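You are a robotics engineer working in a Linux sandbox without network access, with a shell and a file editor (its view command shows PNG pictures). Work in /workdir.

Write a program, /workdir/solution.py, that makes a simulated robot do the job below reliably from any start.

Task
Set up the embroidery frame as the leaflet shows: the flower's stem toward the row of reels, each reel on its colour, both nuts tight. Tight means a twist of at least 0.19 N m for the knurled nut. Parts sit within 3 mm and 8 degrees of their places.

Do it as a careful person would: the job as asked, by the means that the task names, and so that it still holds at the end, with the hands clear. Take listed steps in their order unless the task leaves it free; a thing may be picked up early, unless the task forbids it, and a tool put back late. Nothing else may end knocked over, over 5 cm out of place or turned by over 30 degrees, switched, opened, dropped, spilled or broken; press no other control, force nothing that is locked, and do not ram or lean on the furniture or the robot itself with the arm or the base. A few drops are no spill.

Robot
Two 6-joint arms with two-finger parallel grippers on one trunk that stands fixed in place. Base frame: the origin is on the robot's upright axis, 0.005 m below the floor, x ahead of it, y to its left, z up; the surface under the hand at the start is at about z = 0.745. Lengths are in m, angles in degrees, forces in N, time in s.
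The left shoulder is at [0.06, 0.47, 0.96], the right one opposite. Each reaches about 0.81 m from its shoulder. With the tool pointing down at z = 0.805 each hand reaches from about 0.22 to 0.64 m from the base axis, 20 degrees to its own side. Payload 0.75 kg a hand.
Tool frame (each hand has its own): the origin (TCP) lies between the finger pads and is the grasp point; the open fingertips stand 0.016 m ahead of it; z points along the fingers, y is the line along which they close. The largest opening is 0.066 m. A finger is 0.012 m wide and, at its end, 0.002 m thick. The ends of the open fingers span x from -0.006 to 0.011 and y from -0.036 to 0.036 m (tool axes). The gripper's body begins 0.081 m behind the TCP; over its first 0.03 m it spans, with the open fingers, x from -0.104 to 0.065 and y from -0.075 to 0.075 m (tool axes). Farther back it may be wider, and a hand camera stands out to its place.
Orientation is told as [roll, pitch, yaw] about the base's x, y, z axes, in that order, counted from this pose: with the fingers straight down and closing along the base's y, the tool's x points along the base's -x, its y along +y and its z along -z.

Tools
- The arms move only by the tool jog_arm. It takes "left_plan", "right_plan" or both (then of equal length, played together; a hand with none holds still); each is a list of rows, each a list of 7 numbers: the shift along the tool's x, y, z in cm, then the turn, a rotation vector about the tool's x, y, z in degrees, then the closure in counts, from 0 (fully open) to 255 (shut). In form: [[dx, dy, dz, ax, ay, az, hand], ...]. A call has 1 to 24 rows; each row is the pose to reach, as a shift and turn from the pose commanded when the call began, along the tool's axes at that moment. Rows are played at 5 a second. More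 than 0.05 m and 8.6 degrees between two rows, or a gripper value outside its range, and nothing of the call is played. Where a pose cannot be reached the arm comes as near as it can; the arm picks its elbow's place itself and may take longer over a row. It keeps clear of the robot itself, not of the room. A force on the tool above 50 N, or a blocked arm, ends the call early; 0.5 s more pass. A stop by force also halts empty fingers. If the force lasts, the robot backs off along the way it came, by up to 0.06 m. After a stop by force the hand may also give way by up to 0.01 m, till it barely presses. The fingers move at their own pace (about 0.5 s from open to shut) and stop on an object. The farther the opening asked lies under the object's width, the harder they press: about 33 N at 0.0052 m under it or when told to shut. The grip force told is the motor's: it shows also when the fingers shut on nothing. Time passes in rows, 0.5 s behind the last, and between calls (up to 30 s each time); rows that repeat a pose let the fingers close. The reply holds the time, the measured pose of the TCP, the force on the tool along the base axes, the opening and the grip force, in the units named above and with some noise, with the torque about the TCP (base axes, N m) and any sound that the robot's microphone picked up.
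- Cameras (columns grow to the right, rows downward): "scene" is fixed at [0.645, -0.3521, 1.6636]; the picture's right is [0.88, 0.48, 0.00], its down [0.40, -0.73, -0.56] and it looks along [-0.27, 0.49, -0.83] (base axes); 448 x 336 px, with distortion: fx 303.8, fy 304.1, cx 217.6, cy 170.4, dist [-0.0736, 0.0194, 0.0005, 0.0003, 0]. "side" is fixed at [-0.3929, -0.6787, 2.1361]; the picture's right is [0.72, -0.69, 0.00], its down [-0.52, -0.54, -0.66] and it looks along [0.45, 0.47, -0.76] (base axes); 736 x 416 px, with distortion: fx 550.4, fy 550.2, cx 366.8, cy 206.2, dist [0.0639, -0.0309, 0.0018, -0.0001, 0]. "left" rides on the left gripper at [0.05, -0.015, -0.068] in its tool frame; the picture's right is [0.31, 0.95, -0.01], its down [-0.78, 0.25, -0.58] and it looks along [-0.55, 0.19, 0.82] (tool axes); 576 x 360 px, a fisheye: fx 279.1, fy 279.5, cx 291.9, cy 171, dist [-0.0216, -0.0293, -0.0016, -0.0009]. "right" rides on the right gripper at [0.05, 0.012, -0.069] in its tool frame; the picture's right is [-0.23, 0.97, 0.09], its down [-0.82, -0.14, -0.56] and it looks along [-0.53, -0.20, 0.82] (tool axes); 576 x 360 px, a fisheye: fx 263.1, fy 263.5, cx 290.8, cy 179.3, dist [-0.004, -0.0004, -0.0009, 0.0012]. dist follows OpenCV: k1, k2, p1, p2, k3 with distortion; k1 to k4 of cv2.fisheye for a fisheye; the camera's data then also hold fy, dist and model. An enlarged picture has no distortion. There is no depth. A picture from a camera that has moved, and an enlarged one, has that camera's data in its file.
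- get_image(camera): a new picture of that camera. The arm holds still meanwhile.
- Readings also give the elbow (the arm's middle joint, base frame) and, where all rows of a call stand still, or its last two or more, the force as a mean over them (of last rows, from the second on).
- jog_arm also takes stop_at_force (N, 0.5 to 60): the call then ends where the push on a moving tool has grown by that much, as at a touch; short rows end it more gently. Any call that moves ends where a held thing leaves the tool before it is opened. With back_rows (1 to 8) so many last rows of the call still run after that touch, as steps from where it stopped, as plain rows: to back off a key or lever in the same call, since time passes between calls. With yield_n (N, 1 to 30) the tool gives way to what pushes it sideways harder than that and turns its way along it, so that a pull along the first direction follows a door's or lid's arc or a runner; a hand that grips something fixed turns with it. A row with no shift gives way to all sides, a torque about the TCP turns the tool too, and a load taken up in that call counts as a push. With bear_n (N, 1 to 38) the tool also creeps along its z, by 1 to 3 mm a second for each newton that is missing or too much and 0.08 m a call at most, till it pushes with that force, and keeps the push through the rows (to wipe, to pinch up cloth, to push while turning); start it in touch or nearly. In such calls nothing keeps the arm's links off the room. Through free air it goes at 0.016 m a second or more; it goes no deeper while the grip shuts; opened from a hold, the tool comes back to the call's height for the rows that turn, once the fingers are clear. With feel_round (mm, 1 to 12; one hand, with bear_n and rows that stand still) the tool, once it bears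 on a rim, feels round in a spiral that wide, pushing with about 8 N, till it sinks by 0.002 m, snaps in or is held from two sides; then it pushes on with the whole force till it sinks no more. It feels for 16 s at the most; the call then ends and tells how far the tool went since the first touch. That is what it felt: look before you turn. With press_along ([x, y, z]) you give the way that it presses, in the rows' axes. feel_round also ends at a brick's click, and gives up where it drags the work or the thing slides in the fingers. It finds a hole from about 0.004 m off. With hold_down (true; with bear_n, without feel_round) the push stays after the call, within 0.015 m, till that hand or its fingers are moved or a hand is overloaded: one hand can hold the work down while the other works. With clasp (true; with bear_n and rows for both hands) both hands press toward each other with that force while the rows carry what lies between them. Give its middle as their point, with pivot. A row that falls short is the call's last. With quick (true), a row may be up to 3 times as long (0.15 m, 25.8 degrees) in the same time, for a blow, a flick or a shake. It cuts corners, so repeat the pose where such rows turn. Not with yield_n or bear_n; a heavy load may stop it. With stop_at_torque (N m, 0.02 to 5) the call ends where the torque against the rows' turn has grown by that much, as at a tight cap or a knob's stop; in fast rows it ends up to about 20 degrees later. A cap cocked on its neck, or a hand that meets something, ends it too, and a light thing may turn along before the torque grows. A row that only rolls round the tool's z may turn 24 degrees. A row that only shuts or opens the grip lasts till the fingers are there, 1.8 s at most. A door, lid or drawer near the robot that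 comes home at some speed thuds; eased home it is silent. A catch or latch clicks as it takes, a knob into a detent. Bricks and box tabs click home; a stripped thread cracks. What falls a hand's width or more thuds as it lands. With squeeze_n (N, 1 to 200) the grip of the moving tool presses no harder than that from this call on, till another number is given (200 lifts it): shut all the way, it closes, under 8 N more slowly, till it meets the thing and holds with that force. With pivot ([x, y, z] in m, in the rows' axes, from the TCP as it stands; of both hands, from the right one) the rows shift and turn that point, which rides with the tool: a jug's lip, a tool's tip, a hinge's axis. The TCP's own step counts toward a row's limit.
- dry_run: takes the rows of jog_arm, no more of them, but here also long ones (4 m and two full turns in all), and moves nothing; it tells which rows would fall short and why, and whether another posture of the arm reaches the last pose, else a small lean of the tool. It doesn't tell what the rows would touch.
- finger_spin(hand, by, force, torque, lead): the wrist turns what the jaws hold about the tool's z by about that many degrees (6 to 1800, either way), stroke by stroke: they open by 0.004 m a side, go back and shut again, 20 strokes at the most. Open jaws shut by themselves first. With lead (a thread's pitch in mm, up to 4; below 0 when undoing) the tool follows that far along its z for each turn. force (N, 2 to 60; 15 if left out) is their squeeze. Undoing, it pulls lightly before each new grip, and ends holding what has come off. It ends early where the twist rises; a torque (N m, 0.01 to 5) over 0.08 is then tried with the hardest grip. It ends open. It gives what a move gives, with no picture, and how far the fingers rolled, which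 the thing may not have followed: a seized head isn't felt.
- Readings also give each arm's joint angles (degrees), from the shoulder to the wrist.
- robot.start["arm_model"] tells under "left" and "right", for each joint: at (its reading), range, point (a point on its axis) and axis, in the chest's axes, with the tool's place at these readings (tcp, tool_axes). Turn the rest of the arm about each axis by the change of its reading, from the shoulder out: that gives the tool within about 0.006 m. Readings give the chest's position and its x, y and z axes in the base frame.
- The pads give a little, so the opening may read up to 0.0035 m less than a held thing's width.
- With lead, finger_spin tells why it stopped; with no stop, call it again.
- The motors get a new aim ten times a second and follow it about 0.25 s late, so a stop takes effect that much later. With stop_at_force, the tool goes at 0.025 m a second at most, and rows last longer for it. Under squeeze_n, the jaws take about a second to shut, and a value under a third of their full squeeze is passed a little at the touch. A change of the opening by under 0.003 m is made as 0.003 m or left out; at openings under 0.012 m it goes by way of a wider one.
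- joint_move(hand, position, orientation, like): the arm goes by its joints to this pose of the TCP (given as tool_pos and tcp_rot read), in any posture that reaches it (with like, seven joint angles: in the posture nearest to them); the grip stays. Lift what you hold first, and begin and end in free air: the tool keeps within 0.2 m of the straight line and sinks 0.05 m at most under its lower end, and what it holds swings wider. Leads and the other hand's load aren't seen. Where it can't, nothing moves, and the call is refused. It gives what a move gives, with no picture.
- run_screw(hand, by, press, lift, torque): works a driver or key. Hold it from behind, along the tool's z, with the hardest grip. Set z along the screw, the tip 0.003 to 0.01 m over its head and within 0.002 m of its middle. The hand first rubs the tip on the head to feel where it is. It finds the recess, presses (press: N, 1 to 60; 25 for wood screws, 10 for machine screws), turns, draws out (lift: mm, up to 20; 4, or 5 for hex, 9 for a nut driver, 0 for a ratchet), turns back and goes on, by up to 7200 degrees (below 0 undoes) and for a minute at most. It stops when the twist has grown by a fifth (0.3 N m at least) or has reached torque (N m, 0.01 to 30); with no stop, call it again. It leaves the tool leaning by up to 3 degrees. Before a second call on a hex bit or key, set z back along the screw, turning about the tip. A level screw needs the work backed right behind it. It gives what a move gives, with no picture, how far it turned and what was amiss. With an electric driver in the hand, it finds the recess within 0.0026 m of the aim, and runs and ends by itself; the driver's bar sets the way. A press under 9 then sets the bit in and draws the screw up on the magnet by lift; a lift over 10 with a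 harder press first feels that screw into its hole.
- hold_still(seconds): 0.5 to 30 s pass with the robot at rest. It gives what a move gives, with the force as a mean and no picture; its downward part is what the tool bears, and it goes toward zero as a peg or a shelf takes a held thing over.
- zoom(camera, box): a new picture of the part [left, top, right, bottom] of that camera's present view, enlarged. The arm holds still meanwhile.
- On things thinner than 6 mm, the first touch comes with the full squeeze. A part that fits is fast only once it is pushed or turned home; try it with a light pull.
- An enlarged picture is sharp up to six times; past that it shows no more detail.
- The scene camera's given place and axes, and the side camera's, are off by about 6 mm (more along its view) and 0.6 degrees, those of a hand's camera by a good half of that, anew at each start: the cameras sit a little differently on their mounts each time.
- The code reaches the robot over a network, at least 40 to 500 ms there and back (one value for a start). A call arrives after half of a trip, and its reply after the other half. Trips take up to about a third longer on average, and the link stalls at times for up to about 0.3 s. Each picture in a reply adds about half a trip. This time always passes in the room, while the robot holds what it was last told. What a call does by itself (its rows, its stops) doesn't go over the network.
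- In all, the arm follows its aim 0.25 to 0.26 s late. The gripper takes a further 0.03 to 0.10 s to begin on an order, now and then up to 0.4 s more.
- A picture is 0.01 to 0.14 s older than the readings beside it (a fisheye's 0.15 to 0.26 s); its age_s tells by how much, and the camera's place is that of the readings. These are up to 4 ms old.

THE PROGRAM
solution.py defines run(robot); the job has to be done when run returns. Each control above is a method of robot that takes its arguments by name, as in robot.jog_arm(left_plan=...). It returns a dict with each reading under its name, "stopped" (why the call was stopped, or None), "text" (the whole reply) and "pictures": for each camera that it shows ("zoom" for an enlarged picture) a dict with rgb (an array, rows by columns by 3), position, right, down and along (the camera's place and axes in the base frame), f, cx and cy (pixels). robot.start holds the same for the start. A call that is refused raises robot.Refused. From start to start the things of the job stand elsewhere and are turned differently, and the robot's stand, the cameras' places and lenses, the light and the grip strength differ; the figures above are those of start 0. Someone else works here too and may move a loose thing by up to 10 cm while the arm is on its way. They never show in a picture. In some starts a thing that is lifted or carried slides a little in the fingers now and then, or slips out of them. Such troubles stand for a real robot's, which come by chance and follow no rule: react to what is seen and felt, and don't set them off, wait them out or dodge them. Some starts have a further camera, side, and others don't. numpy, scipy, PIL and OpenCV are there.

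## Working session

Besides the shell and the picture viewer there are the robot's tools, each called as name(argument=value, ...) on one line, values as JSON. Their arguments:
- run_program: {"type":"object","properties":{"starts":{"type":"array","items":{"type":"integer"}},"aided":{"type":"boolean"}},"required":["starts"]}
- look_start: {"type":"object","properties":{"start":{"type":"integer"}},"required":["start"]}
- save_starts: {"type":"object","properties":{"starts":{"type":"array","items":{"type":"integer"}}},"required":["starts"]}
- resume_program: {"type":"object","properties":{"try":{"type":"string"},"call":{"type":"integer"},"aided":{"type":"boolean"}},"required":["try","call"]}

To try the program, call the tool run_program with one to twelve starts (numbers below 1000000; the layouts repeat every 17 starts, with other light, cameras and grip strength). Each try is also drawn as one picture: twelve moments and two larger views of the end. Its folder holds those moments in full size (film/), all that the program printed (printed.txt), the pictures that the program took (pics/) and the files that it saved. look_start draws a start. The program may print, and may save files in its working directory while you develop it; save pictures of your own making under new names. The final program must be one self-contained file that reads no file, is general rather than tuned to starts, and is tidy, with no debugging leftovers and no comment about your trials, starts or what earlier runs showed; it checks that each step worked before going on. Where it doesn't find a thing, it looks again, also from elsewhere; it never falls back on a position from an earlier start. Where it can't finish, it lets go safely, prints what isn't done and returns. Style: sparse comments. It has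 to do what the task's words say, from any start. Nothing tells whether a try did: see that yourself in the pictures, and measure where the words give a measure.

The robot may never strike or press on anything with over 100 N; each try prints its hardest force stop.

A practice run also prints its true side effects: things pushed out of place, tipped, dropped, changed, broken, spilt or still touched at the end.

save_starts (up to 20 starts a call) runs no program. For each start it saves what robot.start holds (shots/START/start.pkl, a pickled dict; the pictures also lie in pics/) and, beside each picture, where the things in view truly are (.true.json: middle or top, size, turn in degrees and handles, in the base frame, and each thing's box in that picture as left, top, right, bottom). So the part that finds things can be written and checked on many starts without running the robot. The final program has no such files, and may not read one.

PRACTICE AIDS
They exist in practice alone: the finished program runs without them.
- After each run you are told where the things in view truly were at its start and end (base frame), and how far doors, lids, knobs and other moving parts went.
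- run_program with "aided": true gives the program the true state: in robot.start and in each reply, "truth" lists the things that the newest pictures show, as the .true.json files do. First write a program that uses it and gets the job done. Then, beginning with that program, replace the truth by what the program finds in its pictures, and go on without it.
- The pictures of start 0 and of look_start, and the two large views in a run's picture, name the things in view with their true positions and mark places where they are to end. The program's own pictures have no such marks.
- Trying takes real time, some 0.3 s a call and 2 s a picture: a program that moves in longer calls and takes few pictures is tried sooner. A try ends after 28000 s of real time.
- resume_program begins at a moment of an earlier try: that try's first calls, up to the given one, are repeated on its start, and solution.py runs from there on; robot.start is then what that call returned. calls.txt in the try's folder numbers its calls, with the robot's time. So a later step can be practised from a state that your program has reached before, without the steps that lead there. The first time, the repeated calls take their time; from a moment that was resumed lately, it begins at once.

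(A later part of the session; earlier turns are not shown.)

```bash
cd /workdir && cat src/f_find.py src/g_arm.py
```

```text
# ---------------------------------------------------------------- finding things

# For each kind: the height of the face that is sought, the grid (mm), the turns tried (degrees), its telling colour.
SIGNS = {
    'base': (23, 7, range(0, 180, 6), WOOD),
    'leaflet': (4, 7, range(-135, -44, 3), WHITE),
    'cradle': (11, 4, range(0, 180, 12), WOOD),
    'ring': (10, 4, range(0, 180, 12), DARK),
    'hoop': (6, 4, range(0, 360, 20), PETAL),
    'cushion': (24, 3, [0], RED),
    'post': (50, 2, [0], DARK),
    'nut': (15, 2, [0], STEEL),
    **{name: (38, 2, [0], SHAPES[name][1].colours[0]) for name in FLOSS},
}


def tones(rgb):
    return np.log(np.asarray(rgb, np.float32) + 25) @ np.array([[1, 0, 0], [-1, -1, 1], [0, 1, 0]], np.float32)


def likeness(rgb, colour):
    expected = tones(colour)
    allowed = np.array([.05, .07, .3]) + np.abs(expected - tones(MAT)) * [.12, .13, 0]
    return 1 / (1 + (norm((tones(rgb) - expected) / allowed) / 2.2) ** 4)


@functools.lru_cache(None)
def template(kind, turn):
    """A thing's colours from above with a margin of mat, and the weight of each."""
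    height, step = SIGNS[kind][:2]
    half = step * (int(max(norm(s.middle[:2]) + s.reach for s in SHAPES[kind]) / MM / step) + 3)
    points = lattice([-half] * 2, [half + 1] * 2, step) * MM
    depth, colour, owner = (a.reshape(*points.shape[:2], -1) for a in cast(
        [(SHAPES[kind], pose(-UP * 50, rot_z(turn * DEG)), 1.)], unit(level(points, -50).reshape(-1, 3))))
    face = np.abs(50 - depth[..., 0] - height * MM) < .035
    margin = cv2.dilate(face.astype(np.uint8), cv2.getStructuringElement(cv2.MORPH_ELLIPSE, (7, 7)))
    weight = np.float32(face | (margin > 0) & (owner[..., 0] < 0))
    return cv2.GaussianBlur(colour, (0, 0), .7), weight / weight.sum()


def concordance(rgb, colours, weight):
    """How well the contrasts about each point of a picture agree with a template's, up to 1."""
    picture, pattern = (tones(c) * np.float32([2, 1.3, 1]) for c in (rgb, colours))
    pattern -= (pattern * weight[..., None]).sum((0, 1))
    common = sum(cv2.filter2D(picture[..., c], -1, pattern[..., c] * weight) for c in range(3))
    variance = cv2.filter2D((picture ** 2).sum(-1), -1, weight) - (cv2.filter2D(picture, -1, weight) ** 2).sum(-1)
    return 2 * common / (variance + (pattern ** 2 * weight[..., None]).sum())


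class Sight:
    """A picture with its colours balanced on the mat, set against the estimate."""

    def __init__(self, world, shot):
        self.world, self.shot = world, shot
        pixels = lattice([0, 0], shot.size + 3, 4)
        rays, eye = shot.rays(pixels), world.eye(shot)
        self.items, placed, _ = world.scene(shot)
        self.depth, _, self.owner = cast(placed, rays.reshape(-1, 3))
        self.columns = pixels.shape[1]
        down = rays @ eye[:3, :3].T
        ground = eye[:3, 3] + down * (world.table - eye[2, 3]) / np.minimum(down[..., 2:], -1e-6)
        rgb = shot.sample(pixels)
        bare = shot.shows(rays) & (self.owner < 0).reshape(rays.shape[:2]) & (rgb[..., 1] > 65)
        rgb = rgb[bare & (np.abs(ground[..., :2] - [.5, .05]) < [.27, .5]).all(-1)]
        if len(rgb) > 400:
            purple = (.35 * rgb[:, 0] + .65 * rgb[:, 2]) / rgb[:, 1]
            world.gain[shot.camera] = MAT / np.median(rgb[purple > np.quantile(purple, .85) - .03], 0)
        self.gain = world.gain.get(shot.camera, 1.)

    def colours(self, points, ignored=()):
        """The colours at a grid of points, and where the picture has a clear view of them."""
        P = apply(inverse(self.world.eye(self.shot)), points)
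        pixels = self.shot.project(P)
        cell = np.round(np.clip(pixels, 0, self.shot.size - 1) / 4).astype(int) @ [1, self.columns]
        blocks = np.array([item not in ignored for item in self.items] + [False])
        return self.shot.sample(pixels) * self.gain, self.shot.shows(P) & ~blocks[self.owner[cell]]

    def chart(self):
        """Notes where the mat lies bare."""
        rgb, clear = self.colours(level(CELLS, self.world.table))
        self.world.mat |= clear & (np.maximum(likeness(rgb, MAT), likeness(rgb * 1.4, MAT)) > .75)

    def candidates(self, kind, ignored):
        height, step, turns, colour = SIGNS[kind]
        size, table = MM * (1 if kind == 'leaflet' else self.world.scale), self.world.table
        points = lattice(*AREA, step * size)
        rgb, clear = self.colours(level(points, table + height * size), ignored)
        x, y, w, h = cv2.boundingRect(cv2.dilate(clear.astype(np.uint8), np.ones((9, 9))))
        if not w:
            return
        rgb[~clear] = MAT
        rgb, points = rgb[y:y + h, x:x + w], points[y:y + h, x:x + w]
        scores = np.array([concordance(rgb, *template(kind, turn)) for turn in turns])
        best = scores.max(0)
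        peaks = np.argwhere((best == cv2.dilate(best, np.ones((9, 9)))) & (best > .35))
        for i, j in sorted(peaks, key=lambda p: -best[p[0], p[1]])[:3 if len(turns) > 1 else 7]:
            yield pose([*points[i, j], table], rot_z(turns[scores[:, i, j].argmax()] * DEG))

    def agreement(self, body):
        """How well the picture has the body's telling colour, over how many pixels, and its share in view."""
        items, placed, _ = self.world.scene(self.shot)
        i = items.index(body)
        solids, T, scale = placed[i]
        corners = self.shot.project(apply(T, outline(self.shot, solids, T, scale)[0] * scale))
        low, high = np.clip([corners.min(0), corners.max(0)], -self.shot.size, 2 * self.shot.size)
        step = max((high - low).max() / 45, 1)
        pixels = lattice(low, high + 1, step).reshape(-1, 2)
        rays = self.shot.rays(pixels)
        _, colour, owner = cast(placed, rays)
        shown = (owner == i) & self.shot.shows(rays)
        telling = shown & (colour == SIGNS[body.kind][3]).all(1)
        if not telling.any():
            return 0, 0, 0
        rgb = self.shot.sample(pixels[None, telling]) * self.gain
        return (likeness(rgb, SIGNS[body.kind][3]).mean(), telling.sum() * step ** 2,
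                shown.sum() / (cast([placed[i]], rays)[2] == 0).sum())

    def peg_colours(self, T):
        """The colours under the pegs of a base at this pose, if they show there."""
        points = level(np.array(PEGS)[:, None] + circle(12, 12), BOARD_TOP) * MM * self.world.scale
        rgb, clear = self.colours(apply(T, points), self.world.bodies)
        shares = {name: (likeness(rgb, colour) * clear).mean(1) for name, colour in FLOSS.items()}
        order = max(itertools.permutations(FLOSS), key=lambda o: sum(shares[n][i] for i, n in enumerate(o)))
        return order if np.median([shares[n][i] for i, n in enumerate(order)]) > .5 else None

    def flower(self, T, body):
        """The hoop's pose, turned to where its bloom is seen."""
        points = lattice([-45, -45], [46, 46], 2)
        rgb, clear = self.colours(apply(T, level(points, 1.5) * MM * self.world.scale), [body])
        x, y = (points * (likeness(rgb, PETAL) * clear * (norm(points) < 45))[..., None]).sum((0, 1))
        return T @ pose(R=rot_z(np.arctan2(-x, y)))

    def confirms(self, body, shift=None):
        world, T = self.world, self.world.pose(body)
        slack = (30 if body.kind in ('base', 'leaflet') else 2.5 * SIGNS[body.kind][1]) * MM
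        limit = slack * self.shot.focal[0] / norm(T[:3, 3] - world.eye(self.shot)[:3, 3])
        share, count = world.fit(self.shot, [body], limit, shift).get(body, (0, 0))
        if share < .5 or count < 14:
            return False
        like, area, in_view = self.agreement(body)
        return like > .5 and area > 30 and in_view > .55

    def find(self, body):
        """Looks for a body anywhere on the table."""
        for T in self.candidates(body.kind, [body]):
            with self.world.trial() as keep:
                self.world.put(body, None, T, spread(40, 0, 0, 10 if len(SIGNS[body.kind][2]) > 1 else 0))
                if body.kind == 'hoop':
                    self.confirms(body)
                    self.world.put(body, None, self.flower(self.world.pose(body), body), spread(40, 0, 0, 10))
                if self.agreement(body)[0] > .25 and self.confirms(body):
                    return keep()
        return False

    def anchor(self):
        """Finds the base, and with it a camera's error, however large."""
        world, base = self.world, self.world.base
        for T in self.candidates('base', world.bodies):
            for T in (T, T @ pose(R=rot_z(np.pi))):
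                with world.trial() as keep:
                    if not base.known:
                        world.put(base, None, T, spread(40, 0, 0, 10))
                    shift = T @ inverse(world.pose(base))
                    if abs(heading(shift)) < 25 * DEG and self.confirms(base, shift):
                        order = self.peg_colours(world.pose(base))
                        if order:
                            world.pegs, base.solids = order, base_solids(order)
                            world.anchored.add(self.shot.camera)
                            return keep()
        return False


# ---------------------------------------------------------------- moving the arms

OPEN = .066


class Trouble(Exception):
    """A step did not work."""


def tool_pose(position, yaw, tilt=0.):
    """The tool pointing down, tilted toward the direction yaw, in which its camera looks."""
    return pose(position, rot_z(yaw) @ rot_y(-tilt) @ DOWN)


def beside_shoulder(hand, inward, distance, height, tilt=0., look=None):
    side = -np.sign(SHOULDER[hand][1]) * DEG
    place = SHOULDER[hand] + rot_z(side * inward)[0] * [distance, -distance, 0]
    return tool_pose([*place[:2], height], side * (inward if look is None else look), tilt * DEG)


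def jacobian(hand, q, point):
    points, axes, _ = chain(hand, q)
    return np.c_[np.cross(axes, point - np.array(points)), axes].T


def gap(A, B):
    """The shift and turn, in base axes, from pose A to pose B."""
    return np.r_[B[:3, 3] - A[:3, 3], rotvec(B[:3, :3] @ A[:3, :3].T)]


def between(A, B, step=.008):
    d = gap(A, B)
    n = int(max(norm(d[:3]) / step, norm(d[3:]) / (3 * DEG))) + 1
    return [pose(A[:3, 3] + d[:3] * k / n, rot(d[3:] * k / n) @ A[:3, :3]) for k in range(1, n + 1)]


def swing(hand, start, end, step=.028):
    length = norm(forward(hand, end)[:3, 3] - forward(hand, start)[:3, 3])
    n = int(1.3 * max(length / step, np.abs(end - start).max() / (6 * DEG))) + 1
    t = np.arange(1, n + 1) / n
    return list(start + np.outer(t - .1 * np.sin(2 * np.pi * t), end - start))


class Arm:
    """Drives one arm joint by joint, allowing for each joint's sag and friction."""
    SCATTER = np.array([.07, .1, .12, .15, .2, .22]) * DEG

    def __init__(self, rig, hand):
        self.rig, self.world, self.hand = rig, rig.world, hand
        self.command, self.bias, self.opening = None, np.zeros(6), OPEN

    @property
    def q(self):
        return self.world.joints[self.hand]

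    @property
    def tool(self):
        return self.world.pose(self.hand)

    @property
    def width(self):
        return self.world.width[self.hand]

    def solve(self, T):
        q = joints_for(self.hand, inverse(self.world.footing(self.hand)) @ T)
        return q - self.world.bend(self.hand, q)

    def _aim(self, q, direction):
        load = gravity(self.hand, q)
        sag = np.array([0, .18, 0, 0, 0, .05]) + load * [0, .15, .062, .65, .35, 0]
        friction = np.array([.2, .55, .36, .18, .27, .28]) + np.abs(load) * [0, .072, 0, 0, 0, 0]
        return q + (direction * friction - sag) * DEG - self.bias

    def synchronise(self):
        """Gives the arm a known command near where it stands, which has to be in free air."""
        T = self.command = forward(self.hand, self._aim(self.q, 0))
        angles = Rotation.from_matrix(T[:3, :3] @ DOWN).as_euler('xyz', degrees=True)
        try:
            self.rig.call('joint_move', hand=self.hand, position=T[:3, 3].tolist(), orientation=angles.tolist())
        except self.rig.robot.Refused:
            pass

    def send(self, poses, **options):
        """Plays commanded poses; tells why they were stopped, if they were."""
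        rows, last = [], self.command
        for T in poses:
            d = gap(last, T)
            rows += between(last, T, .04) if norm(d[:3]) > .048 or norm(d[3:]) > 8.4 * DEG else [T]
            last = T
        closure = float(np.clip(255 * (1 - self.opening / OPEN), 0, 255))
        for k in range(0, len(rows), 24):
            steps = [inverse(self.command) @ T for T in rows[k:k + 24]]
            plan = [[*(T[:3, 3] * 100).tolist(), *(rotvec(T[:3, :3]) / DEG).tolist(), closure] for T in steps]
            stopped = self.rig.call('jog_arm', **{self.hand + '_plan': plan}, **options)['stopped']
            if stopped:
                self.command = forward(self.hand, self._aim(self.q, 0))
                return stopped
            self.command = rows[k:k + 24][-1]
        return None

    def follow(self, path, learn=True, **options):
        last, direction, poses = self.q, np.zeros(6), []
        for q in path:
            direction = np.where(np.abs(q - last) > .01 * DEG, np.sign(q - last), direction)
            poses.append(forward(self.hand, self._aim(q, direction)))
            last = q
        stopped = self.send(poses + poses[-1:], **options)
        if stopped:
            raise Trouble(f'the {self.hand} arm was stopped: {stopped}')
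        if learn:
            miss = (self.q - last) * np.abs(direction)
            self.bias += .15 * miss + .7 * (miss - np.clip(miss, -2.5 * self.SCATTER, 2.5 * self.SCATTER))
            self.bias = np.clip(self.bias, -4 * DEG, 4 * DEG)

    def along(self, poses, **options):
        offset = self.q - self.solve(self.tool)
        self.follow([self.solve(T) + offset for T in poses], **options)

    def line(self, target, step=.008, **options):
        self.along(between(self.tool, target, step), **options)

    def grip(self, opening, **options):
        self.opening = opening
        self.send([self.command] * 2, **options)

    def nudge(self, error, point, weights, fixed=()):
        """Takes out an error of the pose about a point, with as few joints as are worth moving."""
        J, wish = weights @ jacobian(self.hand, self.q, point), weights @ error
        noise = (J ** 2).sum(0) * self.SCATTER ** 2
        best = (np.inf, None)
        free = [j for j in range(6) if j not in fixed]
        for used in itertools.chain.from_iterable(itertools.combinations(free, n + 1) for n in range(len(free))):
            used = list(used)
            step = np.zeros(6)
            damping = np.eye(len(used)) / (5 * DEG) ** 2
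            step[used] = np.linalg.solve(J[:, used].T @ J[:, used] + damping, J[:, used].T @ wish)
            cost = norm(wish - J @ step) ** 2 + .3 * noise[used].sum() + norm(step / (5 * DEG)) ** 2
            if cost < best[0]:
                best = cost, step
        self.follow([self.q + best[1]])


class Rig:
    """The robot, with every reading and picture passed on to the estimate."""

    def __init__(self, robot):
        self.robot, self.world, self.last = robot, World(), {}
        self._note(robot.start)
        self.lenses = {name: Shot(name, data) for name, data in robot.start['pictures'].items()}
        self.fixed = [name for name in ('side', 'scene') if name in self.lenses]
        for hand in HANDS:
            self.lenses[hand] = self.lenses.get(hand) or self.picture(hand)
            self.world.mount[hand] = inverse(self.world.read[hand]) @ self.lenses[hand].told
        self.arms = {hand: Arm(self, hand) for hand in HANDS}

    def _note(self, reply):
        self.last.update(reply)
        for hand, mirror in zip(HANDS, (-1, 1)):
            if hand + '_tool_pos' in reply:
                R = Rotation.from_euler('xyz', reply[hand + '_tcp_rot'], degrees=True).as_matrix() @ DOWN
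                read = pose(reply[hand + '_tool_pos'], R)
                q = np.delete(reply[hand + '_joint angles'], 2) * DEG * [mirror, 1, 1, mirror, 1, mirror]
                # The tool's reading is finer than those of the joints.
                weights = np.repeat([1 / (.05 * MM), 1 / (.03 * DEG)], 3)
                J = weights[:, None] * jacobian(hand, q, read[:3, 3])
                miss = weights * gap(forward(hand, q), read)
                q += np.linalg.solve(J.T @ J + np.eye(6) / (.06 * DEG) ** 2, J.T @ miss)
                self.world.moved(hand, read, q, reply[hand + '_gripper_width'])

    def call(self, name, **arguments):
        reply = getattr(self.robot, name)(**arguments)
        self._note(reply)
        return reply

    def picture(self, camera):
        return Shot(camera, self.call('get_image', camera=camera)['pictures'][camera])

    def close_up(self, camera, point, radius):
        """An enlarged picture of what lies within a radius of a point."""
        lens = self.lenses[camera]
        P = apply(inverse(self.world.eye(lens)), point)
        half = np.clip(radius * lens.focal[0] / norm(P), 30, lens.size[1] / 2)
        middle = np.clip(lens.project(P), half, lens.size - half)
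        corners = np.r_[middle - half, middle + half].astype(int).tolist()
        return Shot(camera, self.call('zoom', camera=camera, box=corners)['pictures']['zoom'])
```

```bash
cd /workdir && cat src/h_plan.py
```

```text
# ---------------------------------------------------------------- planning

PAD = np.array([3.3, 0, 12]) * MM
CRUISE, FAR, STRETCH = .16, .06, .585
TILTS = np.array([0, 9, 18, 26, 33, 40, -9, -18, -26, -33]) * DEG
# For each kind: how high above its foot the fingertips end (mm), and into how many equal turns its places divide.
HOLDS = {'cushion': (10.5, 24), 'post': (37.5, 24), 'nut': (3, 24), **dict.fromkeys(FLOSS, (19, 24)),
         'cradle': (5.3, 2), 'ring': (1.8, 2), 'hoop': (8.6, 1)}
WALLS = {'cradle': (66, 74), 'ring': (59, 74), 'hoop': (57, 64)}

Grasp = collections.namedtuple('Grasp', 'tool width cost')
Carry = collections.namedtuple('Carry', 'cost hand grasp source goal')


def grasps(kind, scale):
    """Ways to hold a part, as poses of the tool in the part's frame."""
    def pinch(x, angle, yaw, tip, width, cost):
        for tilt in TILTS:
            z = tip * scale + 3.7 * np.cos(tilt) + 5 * abs(np.sin(tilt))
            tool = pose(R=rot_z(angle * DEG)) @ tool_pose([x * scale * MM, 0, z * MM], yaw * DEG, tilt) @ pose(-PAD)
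            yield Grasp(tool, width * scale * MM, cost + (tilt / (30 * DEG)) ** 2)

    tip = HOLDS[kind][0]
    if kind not in WALLS:
        return list(pinch(0, 0, 0, tip, 2 * RADIUS[kind], 0))
    inner, outer = WALLS[kind]
    angles = range(0, 360, 15) if kind == 'hoop' else range(30, 151, 15)
    return [grasp for angle in angles for yaw in (-90, 90)
            for grasp in pinch((inner + outer) / 2, angle, yaw, tip, outer - inner, 0)]


def turns(T, count):
    return [T @ pose(R=rot_z(2 * np.pi * k / count)) for k in range(count)]


def strain(q):
    """The cost of a posture, infinite near the joints' limits and where the arm or wrist is straight."""
    _, shoulder, elbow, forearm, wrist, roll = q / DEG
    margins = ((elbow - 32) / 30, (150 - elbow) / 15, (68 - shoulder) / 8, (wrist - 14) / 20, (121 - wrist) / 12,
               (100 - abs(forearm)) / 60, (166 - abs(roll)) / 15)
    return np.inf if min(margins) < 0 else 1.5 * sum((1 - m) ** 2 for m in margins if m < 1) + (roll / 250) ** 2


def above(hand, T, height, stretch=STRETCH):
    """A pose higher up, drawn toward the shoulder if the arm needs that."""
    T = raised(T, height)
    wrist = T[:3, 3] - T[:3, 2] * HAND_LENGTH - SHOULDER[hand]
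    T[:2, 3] -= unit(wrist[:2]) * max(0, norm(wrist[:2]) - np.sqrt(max(stretch ** 2 - wrist[2] ** 2, .04)))
    return T


@functools.lru_cache(None)
def hull(opening):
    """Points over the hand, and the room that each needs."""
    points = [solid.skin(spacing) + [0, side * opening / 2, 0]
              for side in FINGERS for solid, spacing in zip(FINGERS[side], (.008, .02, .016))]
    points = np.vstack(points + [solid.skin(.025) for solid in LINKS[2]])
    return points, MM + .11 * np.hypot(15.7 * MM - points[:, 2], .6 * points[:, 0])


def distances(obstacles, points):
    flat = points.reshape(-1, 3)
    least = np.full(len(flat), FAR)
    for solids, T, scale in obstacles:
        local = apply(inverse(T), flat) / scale
        for solid in solids:
            offset = local - solid.middle
            near = np.flatnonzero(np.einsum('ij,ij->i', offset, offset) < (solid.reach + FAR) ** 2)
            if len(near):
                least[near] = np.minimum(least[near], solid.distance(local[near]) * scale)
    return least.reshape(points.shape[:-1])


class Planner:
    def __init__(self, world):
        self.world = world

    def obstacles(self, without=None):
        world = self.world
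        bodies = [body for body in world.bodies if body.known and body is not without]
        return ([(body.solids, world.pose(body), world.size(body)) for body in bodies] + [(PLATFORM, np.eye(4), 1.)]
                + [(WALL, world.pose(body), 1.) for body in bodies if body.kind == 'leaflet'])

    def on_mat(self, points):
        cell = np.clip(np.round((points[..., :2] - AREA[0]) / CELL), 0, np.array(CELLS.shape[1::-1]) - 1).astype(int)
        return self.world.mat[cell[..., 1], cell[..., 0]]

    def crowding(self, tools, opening, obstacles):
        """The cost of each pose of the hand for coming near things, or low over what is not the mat."""
        skin, room = hull(round(opening, 3))
        points = np.array([apply(T, skin) for T in tools])
        height = points[..., 2] - self.world.table
        free = distances(obstacles, points)
        ratio = (np.minimum(free, height) / room).min(1)
        strange = (height < .15) & (free == FAR) & ~self.on_mat(points)
        return np.where(ratio < .6, np.inf, 3 * np.maximum(1.7 - ratio, 0) ** 2) + 2 * strange.mean(1)

    def stances(self, hand, body, T, ways):
        """For each grasp, the least cost of holding a part at a place, and the turn of the part that has it."""
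        options = turns(T, HOLDS[body.kind][1])
        tools = np.array(options)[None] @ np.array([grasp.tool for grasp in ways])[:, None]
        back, offset = inverse(self.world.footing(hand)), self.world.x[self.world.offset[hand]]
        lift = pose(UP * (.095 if body.kind == 'post' and T[2, 3] > self.world.table + .01 else .035))
        cost = np.array([[strain(joints_for(hand, back @ lift @ tool) - offset) for tool in row] for row in tools])
        able = np.isfinite(cost)
        if able.any():
            obstacles = self.obstacles(body) + [(body.solids, T, self.world.scale)]
            cost[able] += [strain(joints_for(hand, back @ tool) - offset) for tool in tools[able]]
            cost[able] = cost[able] / 2 + self.crowding(tools[able], ways[0].width + .012, obstacles)
        return cost.min(1), [options[k] for k in cost.argmin(1)]

    def resting_places(self, body):
        """Free spots, on the mat or the base's board, that both arms may reach or that one reaches with ease."""
        world = self.world
        radius = RADIUS[body.kind] * MM * world.scale
        spots = level(CELLS.reshape(-1, 2), world.table)
        on_board = (np.abs(apply(inverse(world.pose(world.base)), spots)[:, :2]) < np.array([.115, .093])
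                    * world.scale - radius).all(1) & (body.kind not in WALLS)
        borne = self.on_mat(spots[:, None, :2] + np.vstack([circle(radius + .015, 12), circle(radius / 2, 4)]))
        spots[on_board, 2] += BOARD_TOP * MM * world.scale
        spots = spots[on_board | (borne.mean(1) > .9)]
        column = np.vstack([level(circle(radius, int(radius / .004)), z) for z in (.008, .03, .06)])
        obstacles = [(solids[1:] if solids is world.base.solids else solids, T, scale)
                     for solids, T, scale in self.obstacles(body)]
        free = distances(obstacles, spots[:, None] + column).min(1)
        low = spots[:, 2] == world.table
        board = [(world.base.solids[:1], world.pose(world.base), world.scale)]
        free[low] = np.minimum(free[low], distances(board, spots[low, None] + column).min(1))
        spots, free = spots[free > .012], free[free > .012]
        reach = np.array([norm(spots[:, :2] - SHOULDER[hand][:2]) for hand in HANDS])
        chosen = []
        for cost, count in ((reach.max(0), 8), (np.abs(reach.min(0) - .42), 9)):
            for k in np.argsort(cost - np.minimum(free, .035) + np.maximum(.3 - spots[:, 0], 0)):
                if len(chosen) < count and all(norm(spots[k] - other) > .035 for other in chosen):
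                    chosen.append(spots[k])
        places = [T for spot in chosen for T in turns(pose(spot), 7 if body.kind in WALLS else 1)]
        skin = np.vstack([solid.skin(.01) for solid in body.solids]) * world.scale
        return [T for T in places if body.kind not in WALLS or distances(obstacles + board, apply(T, skin)).min() > .01]

    def carry(self, body, goal):
        """The next carry on a part's way to its goal: straight there, or to where it is taken anew."""
        ways = grasps(body.kind, self.world.scale)
        own = np.array([grasp.cost for grasp in ways])

        def best(starts, ends):
            totals = {hand: starts[hand][0] + ends[hand][0] + own for hand in HANDS}
            hand = min(HANDS, key=lambda h: totals[h].min())
            k = totals[hand].argmin()
            return Carry(totals[hand][k], hand, ways[k], starts[hand][1][k], ends[hand][1][k])

        def at(T):
            return {hand: self.stances(hand, body, T, ways) for hand in HANDS}

        start, end = at(self.world.pose(body)), at(goal)
        first = best(start, end)
        cost, direct, detour = first.cost, True, 3
        for T in self.resting_places(body) if cost > detour else ():
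            middle = at(T)
            leg = best(start, middle)
            total = detour + .7 * leg.cost + best(middle, end).cost
            if total < cost:
                cost, first, direct = total, leg, False
        if not np.isfinite(cost):
            raise Trouble(f'no arm can carry the {body.kind}')
        return first, direct

    def route(self, arm, goal, load=None):
        """A path of the joints to a pose, both at carrying height, that keeps clear of things and the other arm."""
        world, hand = self.world, arm.hand
        other, = set(HANDS) - {hand}
        obstacles = self.obstacles(load) + [(solids, T, 1.) for solids, T in world.links(other, world.pose(other))]
        obstacles.append(([box(-20, 30, -70, 70, -70, 16, BLACK)], world.pose(other), 1.))
        skin = hull(OPEN)[0]
        if load:
            skin = np.vstack([skin] + [apply(inverse(arm.tool) @ world.pose(load), solid.skin(.02) * world.scale)
                                       for solid in load.solids])
        options = []
        for height, stretch in ((None, None), (.05, .53), (.08, .45), (.1, .38), (.18, .45)):
            vias = [arm.solve(above(hand, T, height, stretch)) for T in (arm.tool, goal)] if height else []
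            stops = [arm.q] + [q for q in vias if np.isfinite(strain(q))] + [arm.solve(goal)]
            path = [q for a, b in zip(stops, stops[1:]) for q in swing(hand, a, b)]
            free = distances(obstacles, np.array([apply(world.tool_at(hand, q), skin) for q in path])).min(1)
            if free.min() >= min(.03, .8 * free[0], .8 * free[-1]) > 0:
                return path
            options.append((free.min(), path))
        free, path = max(options, key=lambda option: option[0])
        if free < .006:
            raise Trouble(f'the {hand} arm has no free way')
        return path

    def vantage(self, arm, point, distance, aside=0., steepness=80.):
        """A pose from which the hand's camera sees a point between the fingertips."""
        camera = self.world.mount[arm.hand][:3, 3]
        sight = camera + unit(np.array([.008, 0, .016]) - camera) * distance
        toward = point - SHOULDER[arm.hand]
        options = []
        for turn, slope in itertools.product((aside, aside / 2, 0), range(35, 111, 5)):
            T = tool_pose(point, np.arctan2(toward[1], toward[0]) + turn * DEG, (63 - slope) * DEG) @ pose(-sight)
            cost = strain(arm.solve(T)) + ((slope - steepness) / 20) ** 2 + ((turn - aside) / 30) ** 2
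            options.append((cost + (T[2, 3] < self.world.table + CRUISE) * 100, T))
        for cost, T in sorted(options, key=lambda option: option[0]):
            if cost < 100 and distances(self.obstacles(), apply(T, hull(OPEN)[0])).min() > .04:
                return T
        return None
```

```bash
cd /workdir && cat src/i_job.py; cat dev/hooks.py; cat dev/build.sh dev/x_survey.py dev/off.py dev/ed.py dev/mont.py
```

```text
# ---------------------------------------------------------------- looking about

class Scout:
    """Moves the cameras about and keeps the estimate of the table up to date."""
    SPOTS = ((.33, .3), (.56, .33), (.56, .08), (.28, .08), (.36, .52), (.68, .5))

    def __init__(self, robot):
        self.rig = Rig(robot)
        self.world, self.arms = self.rig.world, self.rig.arms
        self.planner, self.parked = Planner(self.world), set()

    def load(self, arm):
        return next((body for body in self.world.bodies if body.known and body.parent == arm.hand), None)

    def cruising(self, arm, T):
        load = self.load(arm)
        hang = arm.tool[2, 3] - self.world.pose(load)[2, 3] if load else .016
        return above(arm.hand, T, max(self.world.table + CRUISE + hang - T[2, 3], 0))

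    def travel(self, arm, T):
        """Goes up to carrying height, across, and down to a pose."""
        if norm(gap(arm.tool, self.cruising(arm, arm.tool))) > .01:
            arm.line(self.cruising(arm, arm.tool), .02)
        top = self.cruising(arm, T)
        self.parked.discard(arm.hand)
        arm.follow(self.planner.route(arm, top, self.load(arm)) + [arm.solve(P) for P in between(top, T, .016)])

    def park(self, arm):
        if arm.hand not in self.parked:
            self.travel(arm, beside_shoulder(arm.hand, 0, .27, 1.09, 18, 62))
            if arm.opening < OPEN:
                arm.grip(OPEN)
            self.parked.add(arm.hand)

    def use(self, hand):
        self.park(self.arms[HANDS[hand == 'left']])
        return self.arms[hand]

    def study(self, shot, seek=True):
        """Takes in a picture and looks in it for what is missing; tells how well each thing matched."""
        world = self.world
        if shot.camera not in world.anchored or not world.base.known:
            if shot.camera in HANDS:
                world.fit(shot, [shot.camera])
            if not Sight(world, shot).anchor():
                return {}
        scores = world.observe(shot)
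        sight = Sight(world, shot)
        if shot.camera in HANDS:
            sight.chart()
        for body in world.bodies if seek else ():
            if not body.known and (shot.camera in HANDS or body.kind == 'leaflet') and sight.find(body):
                sight = Sight(world, shot)
        return scores

    def view(self, hand, point, distance, aside=0, steepness=80):
        T = self.planner.vantage(self.arms[hand], np.array(point), distance, aside, steepness)
        if T is None:
            return {}
        arm = self.use(hand)
        self.travel(arm, T)
        if arm.opening < OPEN:
            arm.grip(OPEN)
        return self.study(self.rig.picture(hand))

    def calibrate(self, hand):
        """Learns an arm's errors from views of the base."""
        world, side = self.world, np.sign(SHOULDER[hand][1])
        for y, aside, steepness in ((.1, 0, 72), (-.1, 30, 60), (.25, -30, 75), (0, -15, 50), (.1, 50, 70)):
            point = world.pose(world.base)[:3, 3] if world.base.known else (.44, y * side, world.table)
            self.view(hand, point, .48, aside * side, steepness)
            if hand in world.anchored:
                return
        raise Trouble(f'the {hand} camera does not find the base')

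    def search(self, wanted):
        """Looks over the table, from ever other places, until the wanted things are found."""
        for aside, steepness, distance in ((25, 62, .36), (-30, 75, .3), (0, 50, .42)):
            for (x, y), (hand, side) in itertools.product(self.SPOTS, (('right', -1), ('left', 1))):
                if all(body.known for body in wanted):
                    return
                self.view(hand, (x, y * side, self.world.table), distance, aside * side, steepness)

    def survey(self):
        world = self.world
        for arm in self.arms.values():
            arm.synchronise()
        for arm in sorted(self.arms.values(), key=lambda arm: -arm.tool[2, 3]):
            self.park(arm)
        for camera in self.rig.fixed:
            self.study(self.rig.close_up(camera, (.54, .04, world.table + .03), .38))
        for hand, side in zip(HANDS, (1, -1)):
            self.calibrate(hand)
            for (x, y), aside in zip(self.SPOTS[:2], (-25, 20)):
                self.view(hand, (x, y * side + .07, world.table), .4, aside * side)
            self.view(hand, world.pose(world.base)[:3, 3], .33, 40 * side, 55)
        self.search(world.bodies)


# ---------------------------------------------------------------- the job

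def weights(across, up, tilt, turn):
    return np.diag(1 / spread(across, up, tilt, turn))


class Job(Scout):
    def align(self, arm, present, target, W, tries=5):
        """Corrects the arm until a pose that it carries is at the target, within the weights' reciprocals."""
        for _ in range(tries):
            error = gap(present(), target)
            if norm(W @ error) < 1.2:
                break
            arm.nudge(error, present()[:3, 3], W)

    def shake(self, body, amount=1.):
        """Allows for a held part having moved between the pads."""
        pad = inverse(self.world.pose(body)) @ self.world.pose(body.parent) @ pose(PAD)
        self.world.loosen(body.slot, np.array([1.5 * MM, .5 * MM, 1.5 * MM, 2 * DEG, 3 * DEG, 1.5 * DEG]) * amount, pad)

    def watch(self, arm, body):
        share, count = self.study(self.rig.picture(arm.hand), seek=False).get(body, (0, 0))
        return share > .33 and count >= 8

    def pick(self, body, carry):
        world, arm = self.world, self.use(carry.hand)
        relative = inverse(world.pose(body)) @ carry.source
        depth = (HEIGHT[body.kind] - HOLDS[body.kind][0]) * MM * world.scale

        def target():
            return world.pose(body) @ relative @ carry.grasp.tool

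        def pad():
            return arm.tool @ pose(PAD)

        self.travel(arm, raised(target(), depth + .02))
        arm.grip(carry.grasp.width + .012)
        world.loosen(body.slot, spread(1.5, 0, 0, 1))
        if not self.watch(arm, body):
            body.local = None
            raise Trouble(f'the {body.kind} is not where it was')
        arm.line(raised(target(), depth + .004))
        self.align(arm, pad, raised(target(), depth + .004) @ pose(PAD), weights(1.5, 4, 2, 3))
        arm.line(raised(target(), .001), .005)
        self.align(arm, pad, target() @ pose(PAD), weights(.9, .7, 2, 3))
        arm.grip(0)
        if abs(arm.width - carry.grasp.width + .001) > .004:
            raise Trouble(f'the fingers closed to {arm.width / MM:.1f} mm on the {body.kind}')
        world.put(body, arm.hand, world.pose(body) @ relative, np.zeros(6))
        arm.line(above(arm.hand, arm.tool, .03), .006)
        self.check_hold(arm, body)

    def check_hold(self, arm, body, amount=1.):
        self.shake(body, amount)
        if not self.watch(arm, body):
            raise Trouble(f'the {body.kind} is not in the fingers as it should be')

    def sharpen(self, arm, body):
        """Takes further views of a held part against the base while its place there is in doubt."""
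        world, point = self.world, self.world.pose(body)[:3, 3]
        for camera in [HANDS[arm.hand == 'left']] + self.rig.fixed:
            if camera in world.anchored and world.doubt(body, world.base, point) > .25 * MM:
                if world.in_sight(self.rig.lenses[camera], body):
                    world.observe(self.rig.close_up(camera, point, .13 if body.kind in WALLS else .07))

    def place(self, arm, body, parent, seat, drop):
        """Lowers a held part to its seat on the table or the base, over a pin or rim that stands drop high."""
        world = self.world

        def part():
            return world.pose(body)

        def goal(height):
            return raised(world.pose(parent) @ seat, height)

        def tool(T):
            return T @ inverse(part()) @ arm.tool

        self.travel(arm, tool(goal(drop + .02)))
        self.check_hold(arm, body)
        if drop:
            self.enter(arm, body, lambda: goal(drop))
        arm.line(tool(goal(-.001)), .004, learn=False)
        short = gap(goal(0), part())[2]
        arm.grip(arm.width + .012)
        world.put(body, parent, goal(0), spread(1.5, 1 + max(short, 0), 1, 2) * ([1] * 6 if parent else [1, 1, 0, 0, 0, 1]))
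        arm.line(above(arm.hand, arm.tool, .05), .007)
        if not self.watch(arm, body):
            raise Trouble(f'the {body.kind} is not where it was put')

    def enter(self, arm, body, mouth):
        """Starts a part on its pins or in its recess. The last way is made by the shoulder alone, which is exact."""
        world = self.world
        turn = {1: 2, 2: .3}.get(HOLDS[body.kind][1], 15)
        for aside in np.vstack([np.zeros((2, 2)), circle(1.5 * MM, 5)]):
            arc = jacobian(arm.hand, arm.q, mouth()[:3, 3])[:, 1]
            arc /= arc[2]

            def hover():
                return pose(mouth()[:3, 3] + [*aside, 0] + arc[:3] * .006, rot(arc[3:] * .006) @ mouth()[:3, :3])

            W = weights(.4, 2.5, 1, turn)
            W[[0, 1, 3, 4, 5], 2] = -(W @ arc)[[0, 1, 3, 4, 5]]
            arm.line(hover() @ inverse(world.pose(body)) @ arm.tool, .005)
            world.loosen(world.base.slot, spread(.7, 0, 0, .3))
            self.check_hold(arm, body, .5)
            self.sharpen(arm, body)
            self.align(arm, lambda: world.pose(body), hover(), W, 7)
            sink = gap(world.pose(body), raised(mouth(), -.007))[2]
            step = np.eye(6)[1] * sink / jacobian(arm.hand, arm.q, mouth()[:3, 3])[2, 1]
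            arm.follow([arm.q + step * k / 5 for k in range(1, 6)], learn=False)
            if gap(mouth(), world.pose(body))[2] < -.004:
                return
        raise Trouble(f'the {body.kind} does not go on')

    def install(self, body, at, height, mouth):
        world = self.world
        for _ in range(3):
            seat = pose(np.array([*at, height]) * MM * world.scale)
            carry, direct = self.planner.carry(body, world.pose(world.base) @ seat)
            parent = world.base if carry.goal[2, 3] > world.table + .01 else None
            seat = inverse(world.pose(parent)) @ carry.goal
            self.pick(body, carry)
            self.place(self.arms[carry.hand], body, parent, seat, (mouth - height) * MM * world.scale * direct)
            if direct:
                return

    def steps(self):
        world, middle, shelf = self.world, np.mean(RODS, 0), BOARD_TOP + HEIGHT['post']
        for colour, at in zip(world.pegs, PEGS):
            yield world.all(colour)[0], at, BOARD_TOP, PEG_TOP
        yield world.all('cushion')[0], WELL, BOARD_TOP, WELL_TOP
        for body, at in zip(world.all('post'), RODS):
            yield body, at, BOARD_TOP, ROD_TOP
        yield world.all('cradle')[0], middle, shelf, ROD_TOP
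        yield world.all('hoop')[0], middle, shelf + LEDGE, shelf + RIM
        yield world.all('ring')[0], middle, shelf + HEIGHT['cradle'], ROD_TOP




# ======== practice hooks (not in the final program)
import pickle, traceback, time, os, sys
np.set_printoptions(precision=1, suppress=True, linewidth=200)
cv2.setNumThreads(1)
NAMES={'hoop frame base':'base','frame post':'post','hoop cradle':'cradle','hooped flower embroidery':'hoop','clamp ring':'ring','yellow floss reel':'yellow','green floss reel':'green','pink floss reel':'pink','pincushion':'cushion','knurled nut':'nut','embroidery frame leaflet':'leaflet'}
U6=np.array([MM]*3+[DEG]*3)
class Recorder:
    def __init__(self, robot):
        self._r, self.start, self.Refused, self.log = robot, robot.start, robot.Refused, [('start', {}, robot.start)]
        self.truth=[];self.n=0;self.t=0
    def __getattr__(self, name):
        def call(**k):
            try: r = getattr(self._r, name)(**k)
            except self.Refused as e:
                self.log.append((name, k, {'refused': str(e)})); dbg('REFUSED', name, e); raise
            self.n+=1;self.t=r.get('time_s',self.t)
            if r.get('pictures'): self.truth=r.get('truth',[])
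            if r.get('stopped'): dbg('STOPPED',name,r['stopped'])
            extra=[l for l in r['text'].split('\n') if l and not l.startswith(('left_','right_','time_s','chest'))]
            if name not in('get_image','zoom','joint_move') and (name!='jog_arm' or len(extra)>1 or len(extra[0] if extra else '')>40): dbg('TEXT',name,extra)
            self.log.append((name, k, r)); return r
        return call
REC = JOB = OUT = None
def dbg(*a):
    print(f'[{REC.n} {REC.t:.0f}s]',*a,file=OUT,flush=True)
def nm(it): return it if isinstance(it,str) else it.kind
def true_of(b):
    w=JOB.world;T=w.pose(b);c=apply(T,UP*(ROD_TOP if b.kind=='base' else HEIGHT[b.kind])*MM*w.scale/2)
    ts=[t for t in REC.truth if NAMES.get(t['name'])==b.kind]
    if not ts: return None,c
    return min(ts,key=lambda t:norm(t['centre']-c)),c
def err(b):
    if not b.known: return 'unknown'
    t,c=true_of(b)
    if t is None: return ''
    tb,cb=true_of(JOB.world.base)
    if tb: JOB.off=cb-tb['centre']
    T=JOB.world.pose(b)
    return f"{b.kind} err {(c-t['centre']-getattr(JOB,'off',0))/MM} tilt {np.arccos(min(T[2,2],1))/DEG:.1f}/{t['tilt']}"+(f" yaw {heading(T)/DEG:.1f}/{t['yaw']}" if b.kind in WALLS else '')+f" true {t['centre']}"
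def wrapm(cls,name,after=None,before=None):
    f=getattr(cls,name,None)
    if f is None: return
    def g(*a,**k):
        if before: before(*a,**k)
        r=f(*a,**k)
        if after: after(r,*a,**k)
        return r
    setattr(cls,name,g)
def snapshot():
    w=JOB.world;ix=lambda p:w.bodies.index(p) if isinstance(p,Body) else p
    return pickle.dumps(dict(w={k:v for k,v in w.__dict__.items() if k not in('bodies','base')},b=[(ix(b.parent),b.local) for b in w.bodies],
        a={h:{k:v for k,v in a.__dict__.items() if k not in('rig','world')} for h,a in JOB.arms.items()},parked=JOB.parked,lens={c:{k:v for k,v in s.__dict__.items() if k not in('soft','rgb')} for c,s in JOB.rig.lenses.items()},fixed=JOB.rig.fixed))
def restore(robot,blob):
    global JOB
    d=pickle.loads(blob);rig=Rig.__new__(Rig);rig.robot,rig.world,rig.last,rig.fixed=robot,World(),{},d['fixed'];w=rig.world;w.__dict__.update(d['w'])
    for b,(p,l) in zip(w.bodies,d['b']): b.parent,b.local=w.bodies[p] if isinstance(p,int) else p,l
    w.base.solids=base_solids(w.pegs);rig.lenses={}
    for c,v in d['lens'].items(): s=rig.lenses[c]=Shot.__new__(Shot);s.__dict__.update(v)
    rig.arms={h:Arm(rig,h) for h in HANDS}
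    for h,v in d['a'].items(): rig.arms[h].__dict__.update(v)
    real=globals()['Rig'];globals()['Rig']=lambda r:rig;JOB=Job(robot);globals()['Rig']=real;JOB.parked=d['parked'];return JOB
SNAP={}
def mark(tag): SNAP[('mark',REC.n)]=snapshot();dbg('=== MARK',tag)
def setjob(r,self,*a): globals()['JOB']=self
wrapm(Scout,'__init__',setjob)
for _n in('picture','close_up'): wrapm(Rig,_n,lambda *a,**k:JOB and SNAP.__setitem__(('pic',len(REC.log)-1),snapshot()))
wrapm(World,'observe',lambda r,w,sh,*a,**k:dbg('  see',sh.camera,'z' if sh.model is None else '',' '.join(f'{nm(k)[:4]}:{v[0]:.2f}/{v[1]}' for k,v in r.items()),*[f'| {err(b)} doubt {w.doubt(b,w.base,w.pose(b)[:3,3])/MM:.2f}' for b in w.bodies if b.known and b.parent in HANDS]))
wrapm(Sight,'anchor',lambda r,s:dbg('  anchor',s.shot.camera,r))
wrapm(Sight,'find',lambda r,s,b,*a,**k:r and dbg('  found',b.kind,err(b) if b.kind!='leaflet' else ''))
wrapm(Planner,'carry',lambda r,p,b,*a,**k:dbg('carry',b.kind,r[0].hand,f'cost {r[0].cost:.1f} tilt {np.arcsin(-r[0].grasp.tool[2,0])/DEG:.0f}',r[1],r[0].goal[:3,3].round(3).tolist()))
wrapm(Arm,'nudge',None,lambda a,e,*x,**k:dbg('    nudge',e/U6))
wrapm(Arm,'grip',lambda r,a,*x,**k:dbg('  grip',a.hand,f'{a.opening/MM:.1f} -> {a.width/MM:.1f}',a.rig.last[a.hand+'_gripper_force']))
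wrapm(Arm,'follow',lambda r,a,path,*x,**k:dbg('    moved',a.hand,len(path),'miss',gap(forward(a.hand,path[-1]),forward(a.hand,a.q))/U6,'F',a.rig.last[a.hand+'_contact_force']))
wrapm(Job,'install',None,lambda j,b,*a,**k:mark('install '+nm(b)))
wrapm(Job,'place',lambda r,j,arm,b,*a,**k:dbg('placed',err(b),j.world.x[b.slot]/U6),lambda j,arm,b,*a,**k:dbg('place',b.kind))
wrapm(Job,'enter',lambda *a,**k:dbg('entered'),lambda *a,**k:dbg('enter'))
_init=Trouble.__init__
Trouble.__init__=lambda self,*a:(_init(self,*a),dbg('TROUBLE',*a))[0]
_run = run
def run(robot):
    global REC, OUT
    REC = Recorder(robot); t = time.time(); OUT=open('dbg.txt','w')
    try: _run(REC)
    except Exception: print(traceback.format_exc()[-500:]);dbg(traceback.format_exc())
    if JOB: mark('end')
    for l in REC.log:
        for p in l[2].get('pictures',{}).values(): p['rgb']=cv2.imencode('.png',p['rgb'])[1]
    pickle.dump(REC.log, open('log.pkl', 'wb'));pickle.dump(SNAP,open('snap.pkl','wb'))
    print('calls %d, real %.0f s, cpu %.0f s' % (REC.n,time.time() - t, time.process_time()))
#!/bin/bash
# usage: build.sh [extra files appended before the hooks]
cd /workdir; cat src/*.py "$@" dev/hooks.py > solution.py; python3 -m py_compile solution.py
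def run(robot):
    job=Job(robot);job.survey();print('missing',[b.kind for b in job.world.bodies if not b.known])
import sys,pickle,time,glob;sys.path.insert(0,'/workdir/dev')
for f in sorted(glob.glob('/workdir/src/*.py')): exec(compile(open(f).read(),f,'exec'))
from mont import mont
np.set_printoptions(precision=2,suppress=True,linewidth=200)
NAMES={'hoop frame base':'base','frame post':'post','hoop cradle':'cradle','hooped flower embroidery':'hoop','clamp ring':'ring','yellow floss reel':'yellow','green floss reel':'green','pink floss reel':'pink','pincushion':'cushion','knurled nut':'nut','embroidery frame leaflet':'leaflet'}
def load(run): return pickle.load(open(f'/workdir/runs/{run}/log.pkl','rb'))
class Fake:
    def __init__(s,L): s.start=L[0][2]
def truths(L):
    th={}
    for n,k,r in L:
        for t in r.get('truth',[]):
            if t['name'] in NAMES: th.setdefault((t['name'],tuple(np.round(t['centre'],2))),t)
    return [(NAMES[t['name']],pose([*t['centre'][:2],t['foot_top_z'][0]],rot_z(t['yaw']*DEG)),t) for t in th.values()]
def draw(w,sh,z=1):
    items,pl,_=w.scene(sh);im=cv2.resize(sh.rgb,None,fx=z,fy=z,interpolation=cv2.INTER_CUBIC)
    E=Edges(sh,pl,[i for i,it in enumerate(items) if it is not None])
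    if len(E.owner)==0: return im
    off,st=E.search(sh,4)
    for p,o in zip(E.pixels,np.abs(off).min(1)):
        cv2.circle(im,tuple(np.round((p+.5)*z-.5).astype(int)),1 if z<2 else 2,(0,255,0) if o<1 else (0,0,255) if o<5 else (255,0,0),-1)
    return im
def name(it): return it if isinstance(it,str) else it.kind
def fmt(sc): return ' '.join(f'{name(k)}:{v[0]:.2f}/{v[1]}' for k,v in sc.items())
def sub(f,a,b):
    s=open(f).read();assert s.count(a)==1,(f,a,s.count(a));open(f,'w').write(s.replace(a,b))
import sys,pickle,cv2,numpy as np
def mont(ims,out,cols=3,w=460,h=460,tags=None):
    o=[]
    for n,i in enumerate(ims):
        s=min(w/i.shape[1],h/i.shape[0]); j=cv2.resize(i,None,fx=s,fy=s,interpolation=cv2.INTER_AREA if s<1 else cv2.INTER_CUBIC)[:h,:w]
        c=np.zeros((h,w,3),np.uint8);c[:j.shape[0],:j.shape[1]]=j
        if tags: cv2.putText(c,str(tags[n]),(3,14),0,.5,(255,255,0),1)
        o.append(c)
    while len(o)%cols:o.append(o[0]*0)
    cv2.imwrite(out,np.vstack([np.hstack(o[i:i+cols]) for i in range(0,len(o),cols)])[...,::-1])
if __name__=='__main__':
    L=pickle.load(open(sys.argv[1]+'/log.pkl','rb'))
    ix=[int(i) for i in sys.argv[3:]]
    mont([list(L[i][2]['pictures'].values())[0]['rgb'] for i in ix],sys.argv[2],tags=ix)
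```

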